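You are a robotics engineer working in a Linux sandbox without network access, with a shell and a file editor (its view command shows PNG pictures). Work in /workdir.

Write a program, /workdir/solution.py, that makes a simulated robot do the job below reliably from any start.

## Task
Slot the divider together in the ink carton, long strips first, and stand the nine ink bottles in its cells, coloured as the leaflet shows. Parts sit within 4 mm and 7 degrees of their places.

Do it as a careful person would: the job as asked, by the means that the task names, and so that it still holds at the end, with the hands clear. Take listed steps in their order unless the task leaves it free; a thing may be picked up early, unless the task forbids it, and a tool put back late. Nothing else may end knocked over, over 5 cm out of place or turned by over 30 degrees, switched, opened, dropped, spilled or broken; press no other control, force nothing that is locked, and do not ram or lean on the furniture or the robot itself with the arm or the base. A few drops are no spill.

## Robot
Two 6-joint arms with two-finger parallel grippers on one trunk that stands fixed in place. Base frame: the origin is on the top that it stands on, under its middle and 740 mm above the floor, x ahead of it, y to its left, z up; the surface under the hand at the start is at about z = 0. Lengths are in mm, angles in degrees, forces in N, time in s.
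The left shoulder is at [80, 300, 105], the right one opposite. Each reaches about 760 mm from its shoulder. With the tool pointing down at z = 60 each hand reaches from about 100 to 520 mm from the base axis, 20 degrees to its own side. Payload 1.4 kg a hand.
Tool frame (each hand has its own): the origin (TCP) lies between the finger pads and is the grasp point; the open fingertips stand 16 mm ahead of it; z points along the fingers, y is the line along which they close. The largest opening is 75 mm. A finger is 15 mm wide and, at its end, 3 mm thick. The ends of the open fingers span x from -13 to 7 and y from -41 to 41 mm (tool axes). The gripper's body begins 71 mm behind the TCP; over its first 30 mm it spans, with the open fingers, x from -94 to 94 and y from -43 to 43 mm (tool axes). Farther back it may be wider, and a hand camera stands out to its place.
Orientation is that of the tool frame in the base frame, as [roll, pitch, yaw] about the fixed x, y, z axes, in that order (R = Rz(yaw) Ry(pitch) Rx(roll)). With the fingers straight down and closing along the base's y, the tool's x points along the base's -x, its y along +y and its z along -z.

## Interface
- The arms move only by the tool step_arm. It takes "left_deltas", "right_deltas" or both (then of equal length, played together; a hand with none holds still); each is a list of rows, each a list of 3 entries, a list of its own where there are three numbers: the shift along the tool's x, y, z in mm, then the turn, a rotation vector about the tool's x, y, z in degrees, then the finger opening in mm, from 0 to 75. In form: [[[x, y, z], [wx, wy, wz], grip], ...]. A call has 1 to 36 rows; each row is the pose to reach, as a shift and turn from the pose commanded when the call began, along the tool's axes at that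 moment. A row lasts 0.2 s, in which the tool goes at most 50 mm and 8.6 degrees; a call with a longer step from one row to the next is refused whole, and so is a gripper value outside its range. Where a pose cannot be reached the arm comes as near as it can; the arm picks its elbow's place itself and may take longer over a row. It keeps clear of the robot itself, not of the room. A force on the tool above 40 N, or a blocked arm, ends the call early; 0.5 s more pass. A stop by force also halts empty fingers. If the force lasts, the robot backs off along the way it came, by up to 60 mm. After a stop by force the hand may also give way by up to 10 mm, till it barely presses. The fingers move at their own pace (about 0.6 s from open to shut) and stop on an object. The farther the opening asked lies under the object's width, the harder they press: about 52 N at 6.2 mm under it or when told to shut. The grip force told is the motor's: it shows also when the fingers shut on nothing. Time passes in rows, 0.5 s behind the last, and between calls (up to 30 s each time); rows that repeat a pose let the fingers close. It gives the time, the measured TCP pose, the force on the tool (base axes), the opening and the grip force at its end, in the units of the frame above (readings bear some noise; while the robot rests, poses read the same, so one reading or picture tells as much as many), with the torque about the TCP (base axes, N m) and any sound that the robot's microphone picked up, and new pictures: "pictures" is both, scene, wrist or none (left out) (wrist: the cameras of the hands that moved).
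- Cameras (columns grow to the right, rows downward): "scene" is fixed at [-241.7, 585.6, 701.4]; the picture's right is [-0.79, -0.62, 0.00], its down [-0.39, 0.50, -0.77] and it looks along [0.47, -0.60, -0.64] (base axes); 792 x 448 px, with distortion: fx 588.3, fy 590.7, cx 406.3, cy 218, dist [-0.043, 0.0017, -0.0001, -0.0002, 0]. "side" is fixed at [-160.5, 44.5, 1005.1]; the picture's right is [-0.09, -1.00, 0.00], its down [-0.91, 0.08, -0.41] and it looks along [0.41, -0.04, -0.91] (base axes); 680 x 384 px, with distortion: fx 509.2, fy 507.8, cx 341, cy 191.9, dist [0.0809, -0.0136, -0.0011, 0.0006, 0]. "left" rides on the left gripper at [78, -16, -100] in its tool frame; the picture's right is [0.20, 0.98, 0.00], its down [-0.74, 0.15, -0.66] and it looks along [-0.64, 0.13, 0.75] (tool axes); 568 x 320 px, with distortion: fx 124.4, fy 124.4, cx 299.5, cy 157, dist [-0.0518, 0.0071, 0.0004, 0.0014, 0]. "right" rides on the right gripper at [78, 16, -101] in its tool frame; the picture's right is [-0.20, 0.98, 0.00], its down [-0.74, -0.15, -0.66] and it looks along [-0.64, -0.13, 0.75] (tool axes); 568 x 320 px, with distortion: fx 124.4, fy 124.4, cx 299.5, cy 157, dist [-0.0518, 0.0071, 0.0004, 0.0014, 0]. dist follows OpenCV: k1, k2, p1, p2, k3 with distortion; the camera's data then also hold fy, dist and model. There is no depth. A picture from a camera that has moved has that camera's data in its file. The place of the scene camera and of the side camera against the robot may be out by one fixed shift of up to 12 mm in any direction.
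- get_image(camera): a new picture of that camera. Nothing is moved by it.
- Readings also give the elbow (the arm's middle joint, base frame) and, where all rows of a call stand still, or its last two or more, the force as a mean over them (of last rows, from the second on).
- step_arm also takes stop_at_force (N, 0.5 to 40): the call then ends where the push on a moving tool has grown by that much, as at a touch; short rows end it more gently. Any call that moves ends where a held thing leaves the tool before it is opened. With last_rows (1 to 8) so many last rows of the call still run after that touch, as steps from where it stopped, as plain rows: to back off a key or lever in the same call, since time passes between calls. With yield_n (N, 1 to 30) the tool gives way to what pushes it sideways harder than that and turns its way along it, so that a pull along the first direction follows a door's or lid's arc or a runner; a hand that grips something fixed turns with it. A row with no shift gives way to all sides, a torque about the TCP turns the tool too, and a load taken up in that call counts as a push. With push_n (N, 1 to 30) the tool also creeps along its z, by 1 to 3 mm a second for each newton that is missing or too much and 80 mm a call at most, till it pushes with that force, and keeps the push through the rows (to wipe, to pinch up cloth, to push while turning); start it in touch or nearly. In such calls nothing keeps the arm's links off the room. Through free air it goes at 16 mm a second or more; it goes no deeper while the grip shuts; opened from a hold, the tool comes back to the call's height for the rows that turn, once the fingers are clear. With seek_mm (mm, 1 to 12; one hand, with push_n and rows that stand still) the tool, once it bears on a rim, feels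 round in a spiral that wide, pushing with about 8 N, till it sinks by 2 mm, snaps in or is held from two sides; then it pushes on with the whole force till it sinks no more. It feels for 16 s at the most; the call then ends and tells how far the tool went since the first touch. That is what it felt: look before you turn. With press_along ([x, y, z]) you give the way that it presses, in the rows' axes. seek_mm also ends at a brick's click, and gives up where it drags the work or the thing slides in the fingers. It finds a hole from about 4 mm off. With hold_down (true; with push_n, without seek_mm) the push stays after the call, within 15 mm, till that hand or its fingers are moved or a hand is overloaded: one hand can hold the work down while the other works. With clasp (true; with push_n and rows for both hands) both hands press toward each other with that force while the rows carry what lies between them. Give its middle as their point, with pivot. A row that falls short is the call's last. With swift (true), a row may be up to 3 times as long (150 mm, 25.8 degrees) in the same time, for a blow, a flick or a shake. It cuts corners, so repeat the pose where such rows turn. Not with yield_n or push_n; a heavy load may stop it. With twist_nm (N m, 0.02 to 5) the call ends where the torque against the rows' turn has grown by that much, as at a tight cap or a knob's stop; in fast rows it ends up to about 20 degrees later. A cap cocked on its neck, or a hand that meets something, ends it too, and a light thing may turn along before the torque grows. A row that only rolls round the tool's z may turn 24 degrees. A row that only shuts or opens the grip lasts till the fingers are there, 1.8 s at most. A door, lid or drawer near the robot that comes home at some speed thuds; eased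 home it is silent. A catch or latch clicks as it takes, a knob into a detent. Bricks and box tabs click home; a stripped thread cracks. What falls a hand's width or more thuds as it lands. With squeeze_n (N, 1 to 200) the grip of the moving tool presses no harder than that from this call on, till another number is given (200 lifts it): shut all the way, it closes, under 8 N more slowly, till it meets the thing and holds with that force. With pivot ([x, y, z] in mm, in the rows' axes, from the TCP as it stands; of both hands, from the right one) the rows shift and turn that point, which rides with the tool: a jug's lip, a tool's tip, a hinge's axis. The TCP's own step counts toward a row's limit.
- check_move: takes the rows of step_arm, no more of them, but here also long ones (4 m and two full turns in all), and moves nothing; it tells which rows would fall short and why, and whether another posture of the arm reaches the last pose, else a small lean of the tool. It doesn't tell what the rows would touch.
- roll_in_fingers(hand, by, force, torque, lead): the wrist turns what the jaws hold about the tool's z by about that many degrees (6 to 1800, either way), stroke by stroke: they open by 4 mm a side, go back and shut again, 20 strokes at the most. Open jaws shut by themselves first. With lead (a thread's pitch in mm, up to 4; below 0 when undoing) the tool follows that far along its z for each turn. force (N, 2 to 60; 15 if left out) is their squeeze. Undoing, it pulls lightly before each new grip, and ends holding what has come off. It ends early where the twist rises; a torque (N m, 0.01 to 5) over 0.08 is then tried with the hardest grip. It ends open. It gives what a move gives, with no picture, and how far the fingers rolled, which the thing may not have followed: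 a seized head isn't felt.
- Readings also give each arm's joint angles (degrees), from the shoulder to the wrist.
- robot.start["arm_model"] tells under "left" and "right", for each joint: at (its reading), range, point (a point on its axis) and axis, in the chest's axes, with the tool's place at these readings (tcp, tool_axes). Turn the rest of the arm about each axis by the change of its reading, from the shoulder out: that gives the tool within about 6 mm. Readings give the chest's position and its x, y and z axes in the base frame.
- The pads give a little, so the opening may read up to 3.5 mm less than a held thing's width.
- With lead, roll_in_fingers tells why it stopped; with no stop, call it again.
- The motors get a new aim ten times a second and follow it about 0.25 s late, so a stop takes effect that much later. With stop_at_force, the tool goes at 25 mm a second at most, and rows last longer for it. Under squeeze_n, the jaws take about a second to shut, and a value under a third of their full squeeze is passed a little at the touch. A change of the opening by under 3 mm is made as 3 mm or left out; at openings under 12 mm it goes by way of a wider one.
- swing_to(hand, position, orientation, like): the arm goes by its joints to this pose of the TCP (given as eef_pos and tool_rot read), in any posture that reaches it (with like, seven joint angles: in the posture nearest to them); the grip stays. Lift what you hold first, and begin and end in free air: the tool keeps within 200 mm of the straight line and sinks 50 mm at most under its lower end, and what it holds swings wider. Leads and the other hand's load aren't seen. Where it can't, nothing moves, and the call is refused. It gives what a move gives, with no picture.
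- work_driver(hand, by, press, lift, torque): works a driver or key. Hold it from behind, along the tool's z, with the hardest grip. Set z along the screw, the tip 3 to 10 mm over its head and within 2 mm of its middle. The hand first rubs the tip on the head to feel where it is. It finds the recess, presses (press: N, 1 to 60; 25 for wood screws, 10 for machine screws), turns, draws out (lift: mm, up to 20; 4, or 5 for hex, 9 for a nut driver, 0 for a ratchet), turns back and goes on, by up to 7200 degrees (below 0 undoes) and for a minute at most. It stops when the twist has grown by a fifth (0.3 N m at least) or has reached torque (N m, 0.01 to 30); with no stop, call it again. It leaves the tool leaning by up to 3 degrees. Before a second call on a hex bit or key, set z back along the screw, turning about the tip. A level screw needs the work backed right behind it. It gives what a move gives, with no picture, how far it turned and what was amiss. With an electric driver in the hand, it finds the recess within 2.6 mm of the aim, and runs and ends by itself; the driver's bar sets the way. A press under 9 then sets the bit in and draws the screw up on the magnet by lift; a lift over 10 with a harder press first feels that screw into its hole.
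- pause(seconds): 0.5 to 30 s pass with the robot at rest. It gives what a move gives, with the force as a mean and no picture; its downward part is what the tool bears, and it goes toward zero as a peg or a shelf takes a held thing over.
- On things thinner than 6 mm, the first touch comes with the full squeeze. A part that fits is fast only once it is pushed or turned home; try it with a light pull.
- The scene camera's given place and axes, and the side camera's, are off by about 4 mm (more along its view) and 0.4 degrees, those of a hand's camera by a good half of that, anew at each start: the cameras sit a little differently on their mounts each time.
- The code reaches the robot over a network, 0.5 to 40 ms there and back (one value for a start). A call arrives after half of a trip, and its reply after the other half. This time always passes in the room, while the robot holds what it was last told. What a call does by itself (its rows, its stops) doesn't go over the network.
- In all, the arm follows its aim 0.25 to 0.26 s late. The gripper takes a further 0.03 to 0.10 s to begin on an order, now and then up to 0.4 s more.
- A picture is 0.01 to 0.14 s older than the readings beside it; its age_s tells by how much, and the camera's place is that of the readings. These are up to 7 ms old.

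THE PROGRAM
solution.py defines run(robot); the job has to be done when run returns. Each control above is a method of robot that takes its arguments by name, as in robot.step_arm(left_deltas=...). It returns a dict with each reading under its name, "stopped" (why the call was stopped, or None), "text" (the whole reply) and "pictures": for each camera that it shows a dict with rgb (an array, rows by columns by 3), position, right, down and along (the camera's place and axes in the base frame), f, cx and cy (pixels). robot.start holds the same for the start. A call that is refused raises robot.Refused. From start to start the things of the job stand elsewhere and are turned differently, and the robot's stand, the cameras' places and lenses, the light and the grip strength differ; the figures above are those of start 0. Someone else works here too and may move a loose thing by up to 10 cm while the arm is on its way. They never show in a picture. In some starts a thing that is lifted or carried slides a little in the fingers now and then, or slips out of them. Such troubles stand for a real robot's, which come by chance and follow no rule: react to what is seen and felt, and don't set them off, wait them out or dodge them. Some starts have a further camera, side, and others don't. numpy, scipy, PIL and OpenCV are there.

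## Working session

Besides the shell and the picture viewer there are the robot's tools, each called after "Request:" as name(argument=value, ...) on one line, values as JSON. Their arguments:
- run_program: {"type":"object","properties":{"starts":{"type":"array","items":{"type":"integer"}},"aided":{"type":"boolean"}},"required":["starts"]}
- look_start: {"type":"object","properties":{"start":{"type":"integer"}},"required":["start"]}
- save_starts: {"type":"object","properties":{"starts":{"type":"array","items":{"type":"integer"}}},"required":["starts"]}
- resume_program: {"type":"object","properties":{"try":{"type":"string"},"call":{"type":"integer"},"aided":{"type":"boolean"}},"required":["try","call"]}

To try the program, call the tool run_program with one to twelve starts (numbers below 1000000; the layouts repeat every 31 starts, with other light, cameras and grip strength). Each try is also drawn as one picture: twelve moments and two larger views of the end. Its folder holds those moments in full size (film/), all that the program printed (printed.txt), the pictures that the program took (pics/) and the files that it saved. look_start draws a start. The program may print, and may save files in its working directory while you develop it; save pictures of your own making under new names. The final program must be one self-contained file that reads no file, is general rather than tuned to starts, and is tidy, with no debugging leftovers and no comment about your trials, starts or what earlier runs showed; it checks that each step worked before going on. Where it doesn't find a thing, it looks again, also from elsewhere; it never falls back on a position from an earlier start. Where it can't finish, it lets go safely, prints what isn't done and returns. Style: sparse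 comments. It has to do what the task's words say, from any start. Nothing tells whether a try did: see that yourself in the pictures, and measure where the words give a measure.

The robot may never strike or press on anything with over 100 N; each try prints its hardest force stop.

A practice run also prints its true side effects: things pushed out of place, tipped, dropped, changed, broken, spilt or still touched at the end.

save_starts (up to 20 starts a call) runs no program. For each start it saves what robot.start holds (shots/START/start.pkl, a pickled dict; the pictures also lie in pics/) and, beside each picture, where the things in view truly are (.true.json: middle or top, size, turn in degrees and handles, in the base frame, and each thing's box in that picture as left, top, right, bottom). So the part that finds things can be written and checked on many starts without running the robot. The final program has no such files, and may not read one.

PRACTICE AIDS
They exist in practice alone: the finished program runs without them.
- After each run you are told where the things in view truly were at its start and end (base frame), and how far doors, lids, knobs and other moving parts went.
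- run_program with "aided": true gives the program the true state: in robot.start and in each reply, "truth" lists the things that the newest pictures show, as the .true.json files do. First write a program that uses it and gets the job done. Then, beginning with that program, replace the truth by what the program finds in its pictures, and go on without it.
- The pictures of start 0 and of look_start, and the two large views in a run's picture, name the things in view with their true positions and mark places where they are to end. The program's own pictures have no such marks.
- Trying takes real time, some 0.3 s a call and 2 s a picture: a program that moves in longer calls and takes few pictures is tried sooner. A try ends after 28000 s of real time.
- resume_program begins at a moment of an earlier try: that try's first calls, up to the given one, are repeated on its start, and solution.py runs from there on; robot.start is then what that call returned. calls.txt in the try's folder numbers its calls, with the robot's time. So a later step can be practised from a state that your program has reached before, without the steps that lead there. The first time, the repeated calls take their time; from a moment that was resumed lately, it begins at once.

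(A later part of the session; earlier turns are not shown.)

Request:
run_program(starts=[261,265,481,207,445,495,487,408,461,478,496], aided=true)

```text
start 261: the program ran to its end; ended at 804 s after 557 calls; force stops 0; side effects: none; picture: runs/041_start261/film.png
truly, at the start (base frame, mm): ink carton middle [408.0, -355.0, 25.0], turned 83.0 degrees; long divider strip middle [240.0, 3.0, 33.0], turned -106.0 degrees; short divider strip middle [325.0, -22.0, 33.0], turned -106.0 degrees; long divider strip middle [283.0, -10.0, 33.0], turned -106.0 degrees; short divider strip middle [367.0, -34.0, 33.0], turned -106.0 degrees; red ink bottle middle [622.0, -580.0, 40.0], turned 1.0 degrees; green ink bottle middle [209.0, -332.0, 40.0], turned -64.0 degrees; blue ink bottle middle [128.0, -428.0, 40.0], turned -137.0 degrees; green ink bottle middle [510.0, -137.0, 40.0], turned 142.0 degrees; yellow ink bottle middle [508.0, -616.0, 40.0], turned 92.0 degrees; green ink bottle middle [211.0, -230.0, 40.0], turned -179.0 degrees; blue ink bottle middle [219.0, -148.0, 40.0], turned -46.0 degrees; green ink bottle middle [409.0, -186.0, 40.0], turned 64.0 degrees; red ink bottle middle [209.0, -476.0, 40.0], turned 145.0 degrees; blue plug middle [404.0, 252.0, 7.0], turned -90.0 degrees; blue plug middle [404.0, 338.0, 7.0], turned -90.0 degrees
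truly, at the end (base frame, mm): ink carton middle [394.0, -354.0, 25.0], turned 85.0 degrees; long divider strip middle [417.0, -357.0, 25.0], turned 86.0 degrees; short divider strip middle [391.0, -381.0, 25.0], turned 175.0 degrees; long divider strip middle [370.0, -352.0, 25.0], turned -95.0 degrees; short divider strip middle [395.0, -328.0, 25.0], turned 174.0 degrees; red ink bottle middle [436.0, -411.0, 43.0], turned 55.0 degrees; green ink bottle middle [386.0, -407.0, 43.0], turned -38.0 degrees; blue ink bottle middle [444.0, -305.0, 43.0], turned -140.0 degrees; green ink bottle middle [439.0, -359.0, 43.0], turned 123.0 degrees; yellow ink bottle middle [392.0, -355.0, 43.0], turned 118.0 degrees; green ink bottle middle [398.0, -302.0, 43.0], turned -167.0 degrees; blue ink bottle middle [341.0, -402.0, 43.0], turned -94.0 degrees; green ink bottle middle [347.0, -350.0, 43.0], turned 46.0 degrees; red ink bottle middle [350.0, -298.0, 43.0], turned -154.0 degrees; blue lead middle [291.0, 295.0, 3.0]; blue plug middle [404.0, 338.0, 7.0], turned -90.0 degrees
Done: the divider is built and the nine bottles stand in their cells.
worst long 2: 1.0 mm 0 deg | short 2: 1.4 mm 0 deg | bottle 9: 3.4 mm 0 deg
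real time 1089 s, 188 pictures, 416 MB

start 265: the program ran to its end; ended at 717 s after 486 calls; force stops 0; side effects: none; picture: runs/041_start265/film.png
truly, at the start (base frame, mm): ink carton middle [336.0, -235.0, 25.0], turned -93.0 degrees; long divider strip middle [252.0, -12.0, 33.0], turned -112.0 degrees; short divider strip middle [334.0, -45.0, 33.0], turned -112.0 degrees; long divider strip middle [293.0, -29.0, 33.0], turned -112.0 degrees; short divider strip middle [375.0, -62.0, 33.0], turned -112.0 degrees; red ink bottle middle [240.0, -613.0, 40.0], turned -103.0 degrees; green ink bottle middle [126.0, -459.0, 40.0], turned 178.0 degrees; blue ink bottle middle [204.0, -539.0, 40.0], turned 4.0 degrees; green ink bottle middle [484.0, -304.0, 40.0], turned -179.0 degrees; yellow ink bottle middle [443.0, -578.0, 40.0], turned -115.0 degrees; green ink bottle middle [212.0, -419.0, 40.0], turned -68.0 degrees; blue ink bottle middle [185.0, -328.0, 40.0], turned 118.0 degrees; green ink bottle middle [287.0, -396.0, 40.0], turned -145.0 degrees; red ink bottle middle [382.0, -435.0, 40.0], turned -71.0 degrees; blue plug middle [404.0, 252.0, 7.0], turned -90.0 degrees; blue plug middle [404.0, 338.0, 7.0], turned -90.0 degrees
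truly, at the end (base frame, mm): ink carton middle [327.0, -235.0, 25.0], turned -87.0 degrees; long divider strip middle [350.0, -234.0, 25.0], turned -86.0 degrees; short divider strip middle [328.0, -261.0, 25.0], turned -178.0 degrees; long divider strip middle [303.0, -236.0, 25.0], turned -87.0 degrees; short divider strip middle [325.0, -208.0, 25.0], turned -178.0 degrees; red ink bottle middle [375.0, -286.0, 43.0], turned -37.0 degrees; green ink bottle middle [374.0, -233.0, 43.0], turned -88.0 degrees; blue ink bottle middle [371.0, -180.0, 43.0], turned 83.0 degrees; green ink bottle middle [328.0, -288.0, 43.0], turned -178.0 degrees; yellow ink bottle middle [325.0, -236.0, 43.0], turned -63.0 degrees; green ink bottle middle [323.0, -183.0, 43.0], turned 12.0 degrees; blue ink bottle middle [284.0, -291.0, 43.0], turned 169.0 degrees; green ink bottle middle [281.0, -237.0, 43.0], turned -113.0 degrees; red ink bottle middle [279.0, -185.0, 43.0], turned -8.0 degrees; blue lead middle [291.0, 295.0, 3.0]; blue plug middle [404.0, 338.0, 7.0], turned -90.0 degrees
Done: the divider is built and the nine bottles stand in their cells.
worst long 2: 0.6 mm 0 deg | short 2: 0.8 mm 0 deg | bottle 9: 2.3 mm 0 deg
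real time 999 s, 165 pictures, 401 MB

start 481: the program ran to its end; ended at 683 s after 480 calls; force stops 0; side effects: none; picture: runs/041_start481/film.png
truly, at the start (base frame, mm): ink carton middle [365.0, -235.0, 25.0], turned -101.0 degrees; long divider strip middle [315.0, -52.0, 33.0], turned -69.0 degrees; short divider strip middle [397.0, -20.0, 33.0], turned -69.0 degrees; long divider strip middle [356.0, -36.0, 33.0], turned -69.0 degrees; short divider strip middle [438.0, -4.0, 33.0], turned -69.0 degrees; red ink bottle middle [497.0, -212.0, 40.0], turned -104.0 degrees; green ink bottle middle [199.0, -251.0, 40.0], turned -179.0 degrees; blue ink bottle middle [160.0, -349.0, 40.0], turned 134.0 degrees; green ink bottle middle [362.0, -464.0, 40.0], turned -154.0 degrees; yellow ink bottle middle [392.0, -538.0, 40.0], turned -93.0 degrees; green ink bottle middle [361.0, -616.0, 40.0], turned 108.0 degrees; blue ink bottle middle [226.0, -186.0, 40.0], turned 107.0 degrees; green ink bottle middle [429.0, -379.0, 40.0], turned 87.0 degrees; red ink bottle middle [168.0, -468.0, 40.0], turned 138.0 degrees; blue plug middle [404.0, 252.0, 7.0], turned -90.0 degrees; blue plug middle [404.0, 338.0, 7.0], turned -90.0 degrees
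truly, at the end (base frame, mm): ink carton middle [355.0, -233.0, 25.0], turned -101.0 degrees; long divider strip middle [377.0, -238.0, 25.0], turned -101.0 degrees; short divider strip middle [350.0, -259.0, 25.0], turned 169.0 degrees; long divider strip middle [331.0, -229.0, 25.0], turned 80.0 degrees; short divider strip middle [359.0, -208.0, 25.0], turned 169.0 degrees; red ink bottle middle [318.0, -174.0, 43.0], turned -84.0 degrees; green ink bottle middle [308.0, -223.0, 43.0], turned -143.0 degrees; blue ink bottle middle [413.0, -191.0, 43.0], turned 82.0 degrees; green ink bottle middle [363.0, -182.0, 43.0], turned -105.0 degrees; yellow ink bottle middle [353.0, -234.0, 43.0], turned -56.0 degrees; green ink bottle middle [401.0, -242.0, 43.0], turned 158.0 degrees; blue ink bottle middle [299.0, -276.0, 43.0], turned 100.0 degrees; green ink bottle middle [343.0, -286.0, 43.0], turned 105.0 degrees; red ink bottle middle [390.0, -294.0, 43.0], turned -142.0 degrees; blue lead middle [291.0, 295.0, 3.0]; blue plug middle [404.0, 338.0, 7.0], turned -90.0 degrees
Done: the divider is built and the nine bottles stand in their cells.
worst long 2: 1.2 mm 4 deg | short 2: 1.5 mm 0 deg | bottle 9: 2.4 mm 0 deg
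real time 982 s, 164 pictures, 303 MB

start 207: the program ran to its end; ended at 404 s after 158 calls; force stops 0; side effects: none; picture: runs/041_start207/film.png
truly, at the start (base frame, mm): ink carton middle [398.0, -243.0, 25.0], turned -90.0 degrees; long divider strip middle [270.0, 15.0, 33.0], turned -127.0 degrees; short divider strip middle [340.0, -38.0, 33.0], turned -127.0 degrees; long divider strip middle [305.0, -11.0, 33.0], turned -127.0 degrees; short divider strip middle [375.0, -65.0, 33.0], turned -127.0 degrees; red ink bottle middle [384.0, -454.0, 40.0], turned 36.0 degrees; green ink bottle middle [290.0, -401.0, 40.0], turned -94.0 degrees; blue ink bottle middle [166.0, -597.0, 40.0], turned -18.0 degrees; green ink bottle middle [431.0, -376.0, 40.0], turned 78.0 degrees; yellow ink bottle middle [446.0, -537.0, 40.0], turned -154.0 degrees; green ink bottle middle [216.0, -208.0, 40.0], turned -25.0 degrees; blue ink bottle middle [222.0, -365.0, 40.0], turned 177.0 degrees; green ink bottle middle [508.0, -461.0, 40.0], turned -9.0 degrees; red ink bottle middle [422.0, -610.0, 40.0], turned 178.0 degrees; blue plug middle [404.0, 338.0, 7.0], turned -90.0 degrees; blue plug middle [404.0, 252.0, 7.0], turned -90.0 degrees
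truly, at the end (base frame, mm): ink carton middle [399.0, -243.0, 25.0], turned -91.0 degrees; long divider strip middle [374.0, -243.0, 25.0], turned -91.0 degrees; short divider strip middle [340.0, -38.0, 33.0], turned -127.0 degrees; long divider strip middle [397.0, -242.0, 6.0], turned -91.0 degrees; short divider strip middle [375.0, -65.0, 33.0], turned -127.0 degrees; red ink bottle middle [384.0, -454.0, 40.0], turned 36.0 degrees; green ink bottle middle [290.0, -401.0, 40.0], turned -94.0 degrees; blue ink bottle middle [166.0, -597.0, 40.0], turned -18.0 degrees; green ink bottle middle [431.0, -376.0, 40.0], turned 78.0 degrees; yellow ink bottle middle [446.0, -537.0, 40.0], turned -154.0 degrees; green ink bottle middle [216.0, -208.0, 40.0], turned -25.0 degrees; blue ink bottle middle [222.0, -365.0, 40.0], turned 177.0 degrees; green ink bottle middle [508.0, -461.0, 40.0], turned -9.0 degrees; red ink bottle middle [422.0, -610.0, 40.0], turned 178.0 degrees; blue lead middle [291.0, 295.0, 3.0]; blue plug middle [404.0, 338.0, 7.0], turned -90.0 degrees
Not done: 3 of the 4 strips and 9 of the 9 bottles are not in place (the long strip is not in its seat; no long strip is in sight and in reach).
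worst long 2: 28.7 mm 90 deg | short 2: 188.3 mm 0 deg | bottle 9: 354.1 mm 0 deg
real time 789 s, 64 pictures, 380 MB

start 445: the program ran to its end; ended at 368 s after 163 calls; force stops 0; side effects: none; picture: runs/041_start445/film.png
truly, at the start (base frame, mm): ink carton middle [246.0, 55.0, 25.0], turned -94.0 degrees; long divider strip middle [191.0, 239.0, 33.0], turned -59.0 degrees; short divider strip middle [266.0, 284.0, 33.0], turned -59.0 degrees; long divider strip middle [228.0, 261.0, 33.0], turned -59.0 degrees; short divider strip middle [304.0, 307.0, 33.0], turned -59.0 degrees; red ink bottle middle [101.0, 4.0, 40.0], turned -171.0 degrees; green ink bottle middle [166.0, -158.0, 40.0], turned -172.0 degrees; blue ink bottle middle [230.0, -167.0, 40.0], turned -81.0 degrees; green ink bottle middle [368.0, 142.0, 40.0], turned -127.0 degrees; yellow ink bottle middle [336.0, -178.0, 40.0], turned -132.0 degrees; green ink bottle middle [73.0, -156.0, 40.0], turned 106.0 degrees; blue ink bottle middle [103.0, 79.0, 40.0], turned 82.0 degrees; green ink bottle middle [317.0, -293.0, 40.0], turned -164.0 degrees; red ink bottle middle [185.0, -270.0, 40.0], turned 78.0 degrees; red plug middle [303.0, 402.0, 7.0], turned -90.0 degrees; strip stand middle [247.0, 273.0, 11.0], turned -59.0 degrees
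truly, at the end (base frame, mm): ink carton middle [246.0, 59.0, 25.0], turned -93.0 degrees; long divider strip middle [269.0, 58.0, 25.0], turned -94.0 degrees; short divider strip middle [267.0, 284.0, 33.0], turned -59.0 degrees; long divider strip middle [204.0, 62.0, 6.0], turned -91.0 degrees; short divider strip middle [304.0, 307.0, 33.0], turned -59.0 degrees; red ink bottle middle [101.0, 4.0, 40.0], turned -171.0 degrees; green ink bottle middle [166.0, -158.0, 40.0], turned -172.0 degrees; blue ink bottle middle [230.0, -167.0, 40.0], turned -81.0 degrees; green ink bottle middle [368.0, 142.0, 40.0], turned -127.0 degrees; yellow ink bottle middle [336.0, -178.0, 40.0], turned -132.0 degrees; green ink bottle middle [73.0, -156.0, 40.0], turned 106.0 degrees; blue ink bottle middle [103.0, 79.0, 40.0], turned 82.0 degrees; green ink bottle middle [317.0, -293.0, 40.0], turned -164.0 degrees; red ink bottle middle [185.0, -270.0, 40.0], turned 78.0 degrees; red lead middle [191.0, 445.0, 3.0]; red plug middle [303.0, 402.0, 7.0], turned -90.0 degrees
Not done: 3 of the 4 strips and 9 of the 9 bottles are not in place (the long strip is not in its seat; no long strip is in sight and in reach).
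worst long 2: 26.6 mm 90 deg | short 2: 228.8 mm 0 deg | bottle 9: 297.8 mm 0 deg
real time 783 s, 65 pictures, 290 MB

start 495: the program ran to its end; ended at 875 s after 627 calls; force stops 0; side effects: none; picture: runs/041_start495/film.png
truly, at the start (base frame, mm): ink carton middle [250.0, -7.0, 25.0], turned -3.0 degrees; long divider strip middle [260.0, 214.0, 33.0], turned -64.0 degrees; short divider strip middle [338.0, 253.0, 33.0], turned -64.0 degrees; long divider strip middle [299.0, 234.0, 33.0], turned -64.0 degrees; short divider strip middle [378.0, 273.0, 33.0], turned -64.0 degrees; red ink bottle middle [327.0, -207.0, 40.0], turned 173.0 degrees; green ink bottle middle [40.0, -133.0, 40.0], turned -136.0 degrees; blue ink bottle middle [377.0, -18.0, 40.0], turned 157.0 degrees; green ink bottle middle [384.0, 78.0, 40.0], turned -3.0 degrees; yellow ink bottle middle [330.0, -302.0, 40.0], turned -23.0 degrees; green ink bottle middle [251.0, -175.0, 40.0], turned 148.0 degrees; blue ink bottle middle [206.0, -327.0, 40.0], turned 12.0 degrees; green ink bottle middle [323.0, -133.0, 40.0], turned 26.0 degrees; red ink bottle middle [136.0, -213.0, 40.0], turned -49.0 degrees; strip stand middle [319.0, 244.0, 11.0], turned -64.0 degrees; red plug middle [303.0, 402.0, 7.0], turned -90.0 degrees
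truly, at the end (base frame, mm): ink carton middle [252.0, 6.0, 25.0], turned -1.0 degrees; long divider strip middle [252.0, -17.0, 25.0], turned 1.0 degrees; short divider strip middle [226.0, 6.0, 25.0], turned -91.0 degrees; long divider strip middle [253.0, 29.0, 25.0], turned -1.0 degrees; short divider strip middle [278.0, 6.0, 25.0], turned -91.0 degrees; red ink bottle middle [305.0, 51.0, 43.0], turned -160.0 degrees; green ink bottle middle [250.0, -41.0, 43.0], turned -165.0 degrees; blue ink bottle middle [199.0, 55.0, 43.0], turned 139.0 degrees; green ink bottle middle [253.0, 52.0, 43.0], turned -8.0 degrees; yellow ink bottle middle [250.0, 5.0, 43.0], turned 37.0 degrees; green ink bottle middle [303.0, 5.0, 43.0], turned -169.0 degrees; blue ink bottle middle [304.0, -42.0, 43.0], turned 132.0 degrees; green ink bottle middle [198.0, 7.0, 43.0], turned 69.0 degrees; red ink bottle middle [197.0, -40.0, 43.0], turned 10.0 degrees; red plug middle [303.0, 402.0, 7.0], turned -90.0 degrees; red lead middle [191.0, 445.0, 3.0]
Done: the divider is built and the nine bottles stand in their cells.
worst long 2: 0.8 mm 0 deg | short 2: 0.7 mm 0 deg | bottle 9: 2.3 mm 0 deg
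real time 1243 s, 214 pictures, 316 MB

start 487: the program ran to its end; ended at 788 s after 575 calls; force stops 0; side effects: none; picture: runs/041_start487/film.png
truly, at the start (base frame, mm): ink carton middle [318.0, 159.0, 25.0], turned 178.0 degrees; long divider strip middle [218.0, 364.0, 33.0], turned -102.0 degrees; short divider strip middle [304.0, 346.0, 33.0], turned -102.0 degrees; long divider strip middle [261.0, 355.0, 33.0], turned -102.0 degrees; short divider strip middle [347.0, 337.0, 33.0], turned -102.0 degrees; red ink bottle middle [236.0, -153.0, 40.0], turned -73.0 degrees; green ink bottle middle [156.0, 40.0, 40.0], turned -70.0 degrees; blue ink bottle middle [482.0, -139.0, 40.0], turned 4.0 degrees; green ink bottle middle [384.0, -1.0, 40.0], turned 8.0 degrees; yellow ink bottle middle [251.0, 15.0, 40.0], turned -13.0 degrees; green ink bottle middle [162.0, 179.0, 40.0], turned -1.0 degrees; blue ink bottle middle [251.0, -223.0, 40.0], turned 138.0 degrees; green ink bottle middle [276.0, -76.0, 40.0], turned 68.0 degrees; red ink bottle middle [94.0, -72.0, 40.0], turned 0.0 degrees; strip stand middle [283.0, 350.0, 11.0], turned -102.0 degrees; ink carton leaflet middle [542.0, 157.0, 133.0], turned -91.0 degrees
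truly, at the end (base frame, mm): ink carton middle [319.0, 171.0, 25.0], turned 180.0 degrees; long divider strip middle [318.0, 148.0, 25.0], turned 179.0 degrees; short divider strip middle [292.0, 172.0, 25.0], turned 89.0 degrees; long divider strip middle [319.0, 195.0, 25.0], turned -179.0 degrees; short divider strip middle [344.0, 172.0, 25.0], turned 89.0 degrees; red ink bottle middle [264.0, 125.0, 43.0], turned -56.0 degrees; green ink bottle middle [370.0, 172.0, 43.0], turned -39.0 degrees; blue ink bottle middle [267.0, 219.0, 43.0], turned 63.0 degrees; green ink bottle middle [265.0, 172.0, 43.0], turned -7.0 degrees; yellow ink bottle middle [319.0, 172.0, 43.0], turned 4.0 degrees; green ink bottle middle [318.0, 218.0, 43.0], turned 14.0 degrees; blue ink bottle middle [372.0, 123.0, 43.0], turned -177.0 degrees; green ink bottle middle [318.0, 124.0, 43.0], turned 85.0 degrees; red ink bottle middle [369.0, 219.0, 43.0], turned 92.0 degrees; strip stand middle [286.0, 350.0, 11.0], turned -102.0 degrees; red plug middle [303.0, 502.0, 7.0], turned -90.0 degrees
Done: the divider is built and the nine bottles stand in their cells.
worst long 2: 1.1 mm 0 deg | short 2: 1.8 mm 0 deg | bottle 9: 3.2 mm 0 deg
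real time 1119 s, 197 pictures, 323 MB

start 408: the program ran to its end; ended at 674 s after 480 calls; force stops 0; side effects: none; picture: runs/041_start408/film.png
truly, at the start (base frame, mm): ink carton middle [423.0, -256.0, 25.0], turned -80.0 degrees; long divider strip middle [310.0, -58.0, 33.0], turned -99.0 degrees; short divider strip middle [397.0, -71.0, 33.0], turned -99.0 degrees; long divider strip middle [354.0, -64.0, 33.0], turned -99.0 degrees; short divider strip middle [441.0, -78.0, 33.0], turned -99.0 degrees; red ink bottle middle [233.0, -428.0, 40.0], turned 109.0 degrees; green ink bottle middle [241.0, -33.0, 40.0], turned 11.0 degrees; blue ink bottle middle [468.0, -406.0, 40.0], turned 131.0 degrees; green ink bottle middle [479.0, -490.0, 40.0], turned -139.0 degrees; yellow ink bottle middle [350.0, -419.0, 40.0], turned -34.0 degrees; green ink bottle middle [296.0, -252.0, 40.0], turned 172.0 degrees; blue ink bottle middle [214.0, -334.0, 40.0], turned 126.0 degrees; green ink bottle middle [584.0, -593.0, 40.0], turned -39.0 degrees; red ink bottle middle [324.0, -575.0, 40.0], turned -104.0 degrees; blue plug middle [404.0, 252.0, 7.0], turned -90.0 degrees; blue plug middle [404.0, 338.0, 7.0], turned -90.0 degrees
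truly, at the end (base frame, mm): ink carton middle [414.0, -255.0, 25.0], turned -82.0 degrees; long divider strip middle [391.0, -258.0, 25.0], turned 97.0 degrees; short divider strip middle [411.0, -229.0, 25.0], turned -172.0 degrees; long divider strip middle [437.0, -252.0, 25.0], turned -83.0 degrees; short divider strip middle [417.0, -281.0, 25.0], turned -172.0 degrees; red ink bottle middle [465.0, -302.0, 43.0], turned 165.0 degrees; green ink bottle middle [422.0, -308.0, 43.0], turned -53.0 degrees; blue ink bottle middle [452.0, -196.0, 43.0], turned 156.0 degrees; green ink bottle middle [408.0, -203.0, 43.0], turned -84.0 degrees; yellow ink bottle middle [415.0, -254.0, 43.0], turned -6.0 degrees; green ink bottle middle [459.0, -249.0, 43.0], turned 168.0 degrees; blue ink bottle middle [373.0, -315.0, 43.0], turned 167.0 degrees; green ink bottle middle [366.0, -263.0, 43.0], turned -16.0 degrees; red ink bottle middle [361.0, -209.0, 43.0], turned -32.0 degrees; blue lead middle [291.0, 295.0, 3.0]; blue plug middle [404.0, 338.0, 7.0], turned -90.0 degrees
Done: the divider is built and the nine bottles stand in their cells.
worst long 2: 0.4 mm 0 deg | short 2: 0.7 mm 0 deg | bottle 9: 3.1 mm 0 deg
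real time 961 s, 163 pictures, 317 MB

start 461: the program ran to its end; ended at 752 s after 506 calls; force stops 0; side effects: none; picture: runs/041_start461/film.png
truly, at the start (base frame, mm): ink carton middle [284.0, -248.0, 25.0], turned 90.0 degrees; long divider strip middle [245.0, -15.0, 33.0], turned -83.0 degrees; short divider strip middle [332.0, -4.0, 33.0], turned -83.0 degrees; long divider strip middle [289.0, -9.0, 33.0], turned -83.0 degrees; short divider strip middle [376.0, 2.0, 33.0], turned -83.0 degrees; red ink bottle middle [410.0, -159.0, 40.0], turned 145.0 degrees; green ink bottle middle [172.0, -132.0, 40.0], turned 82.0 degrees; blue ink bottle middle [332.0, -656.0, 40.0], turned -74.0 degrees; green ink bottle middle [456.0, -334.0, 40.0], turned 27.0 degrees; yellow ink bottle middle [386.0, -512.0, 40.0], turned 84.0 degrees; green ink bottle middle [211.0, -425.0, 40.0], turned 27.0 degrees; blue ink bottle middle [529.0, -560.0, 40.0], turned 39.0 degrees; green ink bottle middle [378.0, -412.0, 40.0], turned 100.0 degrees; red ink bottle middle [213.0, -505.0, 40.0], turned -39.0 degrees; blue plug middle [404.0, 252.0, 7.0], turned -90.0 degrees; blue plug middle [404.0, 338.0, 7.0], turned -90.0 degrees
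truly, at the end (base frame, mm): ink carton middle [282.0, -253.0, 25.0], turned 87.0 degrees; long divider strip middle [259.0, -252.0, 25.0], turned -93.0 degrees; short divider strip middle [283.0, -227.0, 25.0], turned 176.0 degrees; long divider strip middle [305.0, -254.0, 25.0], turned -92.0 degrees; short divider strip middle [281.0, -279.0, 25.0], turned 177.0 degrees; red ink bottle middle [326.0, -308.0, 43.0], turned 128.0 degrees; green ink bottle middle [330.0, -256.0, 43.0], turned 22.0 degrees; blue ink bottle middle [234.0, -303.0, 43.0], turned -46.0 degrees; green ink bottle middle [234.0, -250.0, 43.0], turned 39.0 degrees; yellow ink bottle middle [283.0, -253.0, 43.0], turned 126.0 degrees; green ink bottle middle [284.0, -200.0, 43.0], turned 87.0 degrees; blue ink bottle middle [333.0, -203.0, 43.0], turned 95.0 degrees; green ink bottle middle [281.0, -306.0, 43.0], turned 132.0 degrees; red ink bottle middle [237.0, -197.0, 43.0], turned 23.0 degrees; blue lead middle [291.0, 295.0, 3.0]; blue plug middle [404.0, 338.0, 7.0], turned -90.0 degrees
Done: the divider is built and the nine bottles stand in their cells.
worst long 2: 0.5 mm 0 deg | short 2: 0.6 mm 0 deg | bottle 9: 1.8 mm 0 deg
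real time 1057 s, 178 pictures, 403 MB

start 478: the program ran to its end; ended at 278 s after 96 calls; force stops 0; side effects: none; picture: runs/041_start478/film.png
truly, at the start (base frame, mm): ink carton middle [408.0, -355.0, 25.0], turned 83.0 degrees; long divider strip middle [240.0, 3.0, 33.0], turned -106.0 degrees; short divider strip middle [325.0, -22.0, 33.0], turned -106.0 degrees; long divider strip middle [283.0, -10.0, 33.0], turned -106.0 degrees; short divider strip middle [367.0, -34.0, 33.0], turned -106.0 degrees; red ink bottle middle [622.0, -580.0, 40.0], turned 1.0 degrees; green ink bottle middle [209.0, -332.0, 40.0], turned -64.0 degrees; blue ink bottle middle [128.0, -428.0, 40.0], turned -137.0 degrees; green ink bottle middle [510.0, -137.0, 40.0], turned 142.0 degrees; yellow ink bottle middle [508.0, -616.0, 40.0], turned 92.0 degrees; green ink bottle middle [211.0, -230.0, 40.0], turned -179.0 degrees; blue ink bottle middle [219.0, -148.0, 40.0], turned -46.0 degrees; green ink bottle middle [409.0, -186.0, 40.0], turned 64.0 degrees; red ink bottle middle [209.0, -476.0, 40.0], turned 145.0 degrees; blue plug middle [404.0, 252.0, 7.0], turned -90.0 degrees; blue plug middle [404.0, 338.0, 7.0], turned -90.0 degrees
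truly, at the end (base frame, mm): ink carton middle [408.0, -355.0, 25.0], turned 83.0 degrees; long divider strip middle [240.0, 3.0, 33.0], turned -106.0 degrees; short divider strip middle [325.0, -22.0, 33.0], turned -106.0 degrees; long divider strip middle [283.0, -10.0, 33.0], turned -106.0 degrees; short divider strip middle [367.0, -34.0, 33.0], turned -106.0 degrees; red ink bottle middle [622.0, -580.0, 40.0], turned 1.0 degrees; green ink bottle middle [209.0, -332.0, 40.0], turned -64.0 degrees; blue ink bottle middle [128.0, -428.0, 40.0], turned -137.0 degrees; green ink bottle middle [510.0, -137.0, 40.0], turned 142.0 degrees; yellow ink bottle middle [508.0, -616.0, 40.0], turned 92.0 degrees; green ink bottle middle [211.0, -230.0, 40.0], turned -179.0 degrees; blue ink bottle middle [219.0, -148.0, 40.0], turned -46.0 degrees; green ink bottle middle [409.0, -186.0, 40.0], turned 64.0 degrees; red ink bottle middle [209.0, -476.0, 40.0], turned 145.0 degrees; blue lead middle [291.0, 295.0, 3.0]; blue plug middle [404.0, 338.0, 7.0], turned -90.0 degrees
Not done: 4 of the 4 strips and 9 of the 9 bottles are not in place (the stand is no longer there).
worst long 2: 383.6 mm 0 deg | short 2: 318.7 mm 0 deg | bottle 9: 240.8 mm 0 deg
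real time 495 s, 42 pictures, 397 MB

start 496: the program ran to its end; ended at 1022 s after 710 calls; force stops 0; side effects: none; picture: runs/041_start496/film.png
truly, at the start (base frame, mm): ink carton middle [249.0, 81.0, 25.0], turned -94.0 degrees; long divider strip middle [205.0, 268.0, 33.0], turned -73.0 degrees; short divider strip middle [289.0, 294.0, 33.0], turned -73.0 degrees; long divider strip middle [247.0, 281.0, 33.0], turned -73.0 degrees; short divider strip middle [331.0, 307.0, 33.0], turned -73.0 degrees; red ink bottle middle [155.0, -352.0, 40.0], turned 166.0 degrees; green ink bottle middle [111.0, 61.0, 40.0], turned -39.0 degrees; blue ink bottle middle [270.0, -154.0, 40.0], turned 172.0 degrees; green ink bottle middle [354.0, -168.0, 40.0], turned -59.0 degrees; yellow ink bottle middle [379.0, 2.0, 40.0], turned 78.0 degrees; green ink bottle middle [72.0, -153.0, 40.0], turned -4.0 degrees; blue ink bottle middle [328.0, -330.0, 40.0], turned 88.0 degrees; green ink bottle middle [303.0, -246.0, 40.0], turned -103.0 degrees; red ink bottle middle [187.0, -150.0, 40.0], turned -90.0 degrees; strip stand middle [268.0, 288.0, 11.0], turned -73.0 degrees; red plug middle [303.0, 402.0, 7.0], turned -90.0 degrees
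truly, at the end (base frame, mm): ink carton middle [241.0, 87.0, 25.0], turned -91.0 degrees; long divider strip middle [263.0, 86.0, 25.0], turned -90.0 degrees; short divider strip middle [239.0, 60.0, 25.0], turned -1.0 degrees; long divider strip middle [217.0, 87.0, 25.0], turned -92.0 degrees; short divider strip middle [240.0, 113.0, 25.0], turned -2.0 degrees; red ink bottle middle [285.0, 33.0, 43.0], turned 134.0 degrees; green ink bottle middle [194.0, 87.0, 43.0], turned -25.0 degrees; blue ink bottle middle [193.0, 35.0, 43.0], turned -142.0 degrees; green ink bottle middle [238.0, 32.0, 43.0], turned -63.0 degrees; yellow ink bottle middle [241.0, 88.0, 43.0], turned 93.0 degrees; green ink bottle middle [241.0, 140.0, 43.0], turned 87.0 degrees; blue ink bottle middle [290.0, 138.0, 43.0], turned 177.0 degrees; green ink bottle middle [288.0, 86.0, 43.0], turned -76.0 degrees; red ink bottle middle [194.0, 142.0, 43.0], turned -89.0 degrees; red plug middle [303.0, 402.0, 7.0], turned -90.0 degrees; red lead middle [191.0, 445.0, 3.0]
Done: the divider is built and the nine bottles stand in their cells.
worst long 2: 1.6 mm 0 deg | short 2: 1.6 mm 0 deg | bottle 9: 2.9 mm 0 deg
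real time 1376 s, 230 pictures, 323 MB
```

```bash
cd /workdir/runs; for s in 207 445; do echo == $s; awk '/PLAN/{n++} n==2' 041_start$s/trace.txt | cut -c1-175 | grep -v "go#" | head -42; done; grep -E "SURVEY|NOTE|PLAN" 041_start478/trace.txt | cut -c1-150 | head -5
```

```text
== 207
 254 PLAN long  call 65 right cost 1.2 tilt 10 x -3 pick 180 place 180 way [ 1. -0. -0.] angle 6 Thing [328.5 -24.9  -2.2]
 259   pic 26 stand out 4.2 sup 0.86 n 217 surp 6 at 329.4 -24.4 -127.2 | rel 6.8 -24.1 112.1 1.6 -0.1 -179.2
 262   pic 27 stand out 1.0 sup 0.89 n 203 surp 2 at 329.3 -23.5 -127.1 | rel 0.1 -21.7 53.6 0.1 0.1 178.8
 262     steer 0.6 -0.1 -0.3 -1.4 0.1 -0.0 -1.2
 264   pic 28 stand out 0.7 sup 0.87 n 186 surp 1 at 328.7 -23.4 -127.0 | rel -0.5 -20.7 31.2 -0.1 0.3 -179.9
 265     steer 0.5 0.4 0.3 0.6 0.3 0.1 0.2
 269     grip (0.0,) 3.4
 271   pic 29 held 1.00 0.0 0.0 -0.0 0.0 -0.0 -0.0 w 3.4 
 280   pic 30 held 0.92 0.7 0.0 -0.4 0.0 -0.8 -0.0 w 3.4 
 280   pic 30 carton out 2.5 sup 0.98 n 247 surp 7 at 403.6 -239.6 -90.5 | rel 0.4 25.9 117.0 2.5 -8.5 178.3 | true-est 1.6 0.1 0.0 tilt 6
 284   pic 31 held 0.93 -0.0 0.0 -0.0 0.0 0.0 0.0 w 3.4 
 284   pic 31 carton out 0.3 sup 0.96 n 235 surp 0 at 402.5 -239.2 -90.6 | rel 0.2 23.7 82.2 -8.9 -0.1 -179.3 | true-est 0.8 0.3 -0.2 tilt 6
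 284     steer 0.8 -1.1 -0.2 -1.6 0.1 0.3 0.4
 287     steer 0.2 0.3 0.2 -0.0 0.1 -0.0 0.0
 288   pic 32 held 0.93 0.0 0.0 -0.0 0.0 0.0 -0.0 w 3.4 
 289   pic 32 carton out 0.3 sup 0.92 n 192 surp 0 at 402.3 -239.3 -90.6 | rel -1.3 23.6 70.8 -9.5 -0.1 -179.7 | true-est 1.3 0.4 -0.8 tilt 6
 289     depths 8.1 -8.0
 289     steer 0.3 0.5 -0.1 -0.1 0.1 -0.1 0.0
 293   pic 33 held 0.93 0.0 0.0 0.0 0.0 0.0 0.0 w 3.4 
 294   pic 33 carton out 3.6 sup 0.91 n 196 surp 12 at 403.0 -242.3 -91.0 | rel 0.7 23.2 56.9 -6.9 -0.1 -179.6 | true-est -0.1 -0.2 0.1 tilt 4
 294     depths 19.9 8.1
 298   pic 34 held 0.95 0.0 0.0 -0.0 0.0 0.0 -0.0 w 3.4 
 299   pic 34 carton out 0.5 sup 0.97 n 201 surp 0 at 403.3 -242.2 -91.2 | rel -0.7 23.9 30.3 -0.3 -0.2 179.7 | true-est 0.3 0.1 -0.3 tilt 1
 299     steer 0.4 0.7 -0.4 0.3 -0.2 0.2 -0.3
 302   pic 35 held 0.94 0.0 0.0 -0.0 0.0 0.0 -0.0 w 3.4 
 302   pic 35 carton out 0.2 sup 0.97 n 203 surp 0 at 403.2 -242.0 -91.3 | rel -1.3 23.2 25.3 -0.2 0.2 -179.6 | true-est -0.1 -0.2 -0.3 tilt 0
 302     settled 1.3 0.3 0.3
 305     grip (20.0,) 20.4
 308   pic 36 carton out 0.6 sup 0.96 n 218 surp 1 at 403.6 -242.2 -91.3 | rel l(0.4 -25.0 25.0)0 l(-1.0 -2.0 6.0)90
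 308 CHECK False pic 36 0.07 off None
 310   pic 37 carton out 1.0 sup 1.00 n 205 surp 1 at 403.9 -242.7 -91.2 | rel l(0.4 -25.0 25.0)0 l(-1.0 -2.0 6.0)90
 313 CHECK False pic 37 0.05 off None
 319   pic 38 carton out 0.8 sup 1.00 n 159 surp 1 at 404.2 -242.3 -91.2 | rel l(0.4 -25.0 25.0)0 l(-1.0 -2.0 6.0)90
 330 CHECK False pic 38 0.05 off None
 343   pic 39 carton out 9.3 sup 1.00 n 107 surp 3 at 404.3 -243.8 -92.1 | rel l(0.4 -25.0 25.0)0 l(-1.0 -2.0 6.0)90
 414 CHECK False pic 39 0.23 off None
 428   pic 40 carton out 8.6 sup 0.79 n 94 surp 12 at 402.2 -235.5 -91.6 | rel l(0.4 -25.0 25.0)0 l(-1.0 -2.0 6.0)90
 428 CHECK True pic 40 0.73 off [-0.  -0.5 -0. ]
 428 NOTE the long strip is not in its seat
 428 NOTE no long strip is in sight and in reach
 539 SURVEY [ 403.85 -244.74  -91.64] [ 330.7   -25.36 -127.82] [ 526.08 -204.48] [('bgrgygrgb', 1.4)] r2(389,-456)0.92 g2(436,-377)0.87 g2(512,-464)0.85 g2(222,-208)0.87 y2(4
 539 TRUE fallen
== 445
 212 PLAN long  call 48 left cost 0.9 tilt 10 x -3 pick -0 place 180 way [-1.  0.  0.] angle 6 Thing [255.7 264.   -1.1]
 215   pic 20 stand out 0.8 sup 0.85 n 221 surp 3 at 256.0 264.0 -61.2 | rel -1.3 -23.7 118.9 0.1 -0.2 -0.1
 219   pic 21 stand out 0.5 sup 0.82 n 190 surp 1 at 256.1 264.0 -61.1 | rel -0.9 -22.5 54.9 -0.1 0.5 -0.0
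 219     steer 0.3 -0.9 -0.5 -0.1 -0.1 0.5 -0.0
 221   pic 22 stand out 0.2 sup 0.82 n 191 surp 0 at 256.3 263.8 -61.0 | rel 1.2 -21.9 33.3 -0.1 -0.1 -0.4
 221     steer 0.8 1.2 0.1 0.3 -0.1 -0.1 -0.4
 224     grip (0.0,) 3.6
 226   pic 23 held 1.00 0.0 -0.0 -0.0 0.0 -0.0 0.0 w 3.6 
 235   pic 24 held 0.93 0.0 -0.0 -0.0 0.0 0.0 -0.0 w 3.6 
 235   pic 24 carton out 1.4 sup 0.99 n 234 surp 2 at 247.0 51.9 84.1 | rel -0.9 22.2 112.9 0.1 0.4 179.9 | true-est 0.2 0.8 0.1 tilt 1
 241   pic 25 held 0.96 0.0 -0.0 -0.0 0.0 -0.0 -0.0 w 3.6 
 241   pic 25 carton out 0.8 sup 0.98 n 211 surp 1 at 248.7 51.9 84.2 | rel 1.6 25.2 84.2 9.7 0.1 -179.5 | true-est 0.7 -0.0 -0.2 tilt 7
 243     steer 0.7 0.9 -0.1 0.2 0.3 -0.1 -0.3
 244     steer 0.3 -0.1 0.1 0.4 -0.1 -0.2 -0.0
 245   pic 26 held 0.95 0.0 -0.0 -0.0 -0.0 -0.0 -0.0 w 3.6 
 246   pic 26 carton out 0.4 sup 0.99 n 224 surp 1 at 248.5 51.7 84.3 | rel 1.0 23.1 71.4 -9.2 -0.1 179.6 | true-est 0.4 0.0 0.6 tilt 6
 246     depths 7.3 -8.3
 246     steer 0.4 -0.3 0.4 0.5 -0.0 -0.1 -0.1
 251   pic 27 held 0.92 0.0 -0.0 -0.0 0.0 0.0 -0.0 w 3.6 
 251   pic 27 carton out 2.9 sup 1.00 n 206 surp 9 at 248.9 49.6 85.1 | rel -1.9 23.0 56.9 -7.2 0.2 179.0 | true-est 0.7 -0.0 0.1 tilt 5
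 251     depths 20.2 7.9
 256   pic 28 held 0.93 0.0 -0.0 -0.0 -0.0 -0.0 0.0 w 3.6 
 257   pic 28 carton out 2.6 sup 1.00 n 190 surp 5 at 247.9 50.5 84.8 | rel -1.3 20.6 30.7 -0.3 0.1 -180.0 | true-est 1.2 0.4 -0.7 tilt 0
 258     steer 0.6 -0.2 0.2 -1.4 -0.6 -0.2 -0.0
 260   pic 29 held 0.89 0.0 -0.0 -0.0 0.0 0.0 -0.0 w 3.6 
 260   pic 29 carton out 0.6 sup 1.00 n 188 surp 3 at 247.8 51.3 84.5 | rel -0.6 22.7 26.0 0.2 -0.3 -179.7 | true-est 0.4 0.3 -0.0 tilt 1
 260     settled 0.6 0.8 1.0
 263     grip (20.0,) 20.6
 266   pic 30 carton out 0.6 sup 1.00 n 202 surp 0 at 247.8 51.7 84.5 | rel l(-0.8 -23.1 25.0)0 l(-0.2 22.0 25.0)1
 266 CHECK True pic 30 0.82 off [-0.  -2.5 -0. ]
 266 NOTE centre -0.0 -2.5 -0.0
 276   pic 31 carton out 4.0 sup 1.00 n 196 surp 4 at 246.0 51.9 84.3 | rel l(-0.8 -23.1 25.0)0 l(-0.2 22.0 25.0)1
 279   pic 32 carton out 1.0 sup 0.96 n 187 surp 2 at 245.9 51.9 84.6 | rel l(-0.8 -23.1 25.0)0 l(-0.2 22.0 25.0)1
 279     steer 0.5 0.3 -0.9 -1.4 -0.2 0.6 -0.5
 281   pic 33 carton out 0.4 sup 0.94 n 181 surp 1 at 245.8 51.5 84.3 | rel l(-0.8 -23.1 25.0)0 l(-0.2 22.0 25.0)1
 282     steer 0.7 -0.6 0.6 -0.9 0.1 0.4 0.4
 285     grip (0.0,) 3.6
 288   pic 34 held 1.00 0.0 -0.0 0.0 -0.0 0.0 0.0 w 3.6 
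 288   pic 34 carton out 0.8 sup 0.99 n 199 surp 3 at 245.6 51.3 84.5 | rel -0.2 23.6 27.6 -0.1 0.1 -0.3 | true-est -0.0 0.5 0.4 tilt 1
 288     steer 1.0 -0.2 0.1 -2.4 -0.1 0.1 -0.3
 291   pic 35 held 0.96 0.0 -0.0 0.0 0.0 -0.0 -0.0 w 3.6 
 292   pic 35 carton out 1.3 sup 0.98 n 200 surp 3 at 245.1 50.7 84.6 | rel -0.5 23.2 24.0 -0.1 0.2 0.0 | true-est 0.2 0.8 1.0 tilt 1
 205 SURVEY [ 418.3  -355.16   82.68] [314.84 -16.34  74.26] [ 576.   -209.92] [('bgrgygrgb', 1.2)] r2(632,-580)0.86 g2(219,-332)0.90 g2(520,-137)0.83
 213 PLAN long  call 36 right cost 2.3 tilt 10 x -3 pick 0 place 180 way [-1.  0.  0.] angle 6 Thing [314.8 -16.3   1.3]
 231 NOTE the stand is no longer there
 281 SURVEY [ 417.59 -354.52   82.72] [314.13 -15.7   74.26] [ 576.   -209.92] [('bgrgygrgb', 1.2)] r2(632,-579)0.86 g2(218,-331)0.90 g2(520,-137)0.83
 288 PLAN long  call 55 right cost 2.4 tilt 20 x -2 pick -0 place 180 way [-1.  0.  0.] angle 6 Thing [314.1 -15.7   1.3]
```

```bash
cd /workdir/runs; awk '$1>=288 && $1<=312' 041_start445/trace.txt | cut -c1-175; echo; awk '$1>=298 && $1<=309' 041_start207/trace.txt | cut -c1-175; cd ../dev; PYTHONPATH=.:$PYTHONPATH python see.py 041_start207 3 1.75 160,20,400,220 34r 35r 36r; cp /tmp/m.png /tmp/m1.png;  PYTHONPATH=.:$PYTHONPATH python see.py 041_start445 3 1.75 160,20,400,220 29r 30r 33r 34r 35r 36r
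```

```text
 288   pic 34 held 1.00 0.0 -0.0 0.0 -0.0 0.0 0.0 w 3.6 
 288   pic 34 carton out 0.8 sup 0.99 n 199 surp 3 at 245.6 51.3 84.5 | rel -0.2 23.6 27.6 -0.1 0.1 -0.3 | true-est -0.0 0.5 0.4 tilt 1
 288     steer 1.0 -0.2 0.1 -2.4 -0.1 0.1 -0.3
 290       go#94 rows 2 err -0.4 -1.3 0.0 | 0.0 -0.1 0.1 0.2 0.1 -0.0 F 1.2 0.5 5.9
 291   pic 35 held 0.96 0.0 -0.0 0.0 0.0 -0.0 -0.0 w 3.6 
 292   pic 35 carton out 1.3 sup 0.98 n 200 surp 3 at 245.1 50.7 84.6 | rel -0.5 23.2 24.0 -0.1 0.2 0.0 | true-est 0.2 0.8 1.0 tilt 1
 292     settled -0.5 -0.3 -1.0
 295     grip (20.0,) 19.5
 296       go#98 rows 7 err 0.4 0.8 -1.7 | 0.0 0.4 -0.2 -0.0 0.0 -0.1 F 1.2 0.4 -4.3
 297       go#99 rows 7 err -0.1 2.2 -0.3 | 0.0 0.2 -0.3 -0.2 -0.3 -0.1 F -5.1 -9.5 -5.7
 299   pic 36 carton out 1.0 sup 0.99 n 198 surp 1 at 245.9 50.5 84.5 | rel l(0.2 -23.0 25.0)0 l(0.8 42.1 6.0)90
 299 CHECK False pic 36 0.10 off None
 302       go#101 rows 2 err -2.7 -6.3 1.2 | -0.0 -0.3 -0.1 1.7 -0.0 -0.3 F 2.5 6.2 2.7
 303   pic 37 carton out 0.9 sup 0.94 n 198 surp 0 at 246.2 50.5 84.5 | rel l(0.2 -23.0 25.0)0 l(0.8 42.1 6.0)90
 309 CHECK False pic 37 0.14 off None

 298       go#88 rows 13 err 0.8 0.8 0.4 | 0.2 0.1 -0.2 -0.1 0.2 0.6 F 0.2 -0.3 3.3
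 298   pic 34 held 0.95 0.0 0.0 -0.0 0.0 0.0 -0.0 w 3.4 
 299   pic 34 carton out 0.5 sup 0.97 n 201 surp 0 at 403.3 -242.2 -91.2 | rel -0.7 23.9 30.3 -0.3 -0.2 179.7 | true-est 0.3 0.1 -0.3 tilt 1
 299     steer 0.4 0.7 -0.4 0.3 -0.2 0.2 -0.3
 300       go#90 rows 2 err -0.4 1.4 1.9 | 0.2 -0.3 -0.0 0.1 -0.1 -0.1 F 1.8 2.3 4.7
 302   pic 35 held 0.94 0.0 0.0 -0.0 0.0 0.0 -0.0 w 3.4 
 302   pic 35 carton out 0.2 sup 0.97 n 203 surp 0 at 403.2 -242.0 -91.3 | rel -1.3 23.2 25.3 -0.2 0.2 -179.6 | true-est -0.1 -0.2 -0.3 tilt 0
 302     settled 1.3 0.3 0.3
 305     grip (20.0,) 20.4
 306       go#94 rows 7 err 0.3 0.1 2.5 | 0.0 0.0 -0.6 0.6 0.0 -0.0 F 0.2 0.7 -3.5
 307       go#95 rows 6 err 2.0 0.0 0.5 | -0.1 -0.5 0.6 -1.0 -0.2 -0.1 F 4.0 -1.1 -0.5
 308   pic 36 carton out 0.6 sup 0.96 n 218 surp 1 at 403.6 -242.2 -91.3 | rel l(0.4 -25.0 25.0)0 l(-1.0 -2.0 6.0)90
 308 CHECK False pic 36 0.07 off None
```

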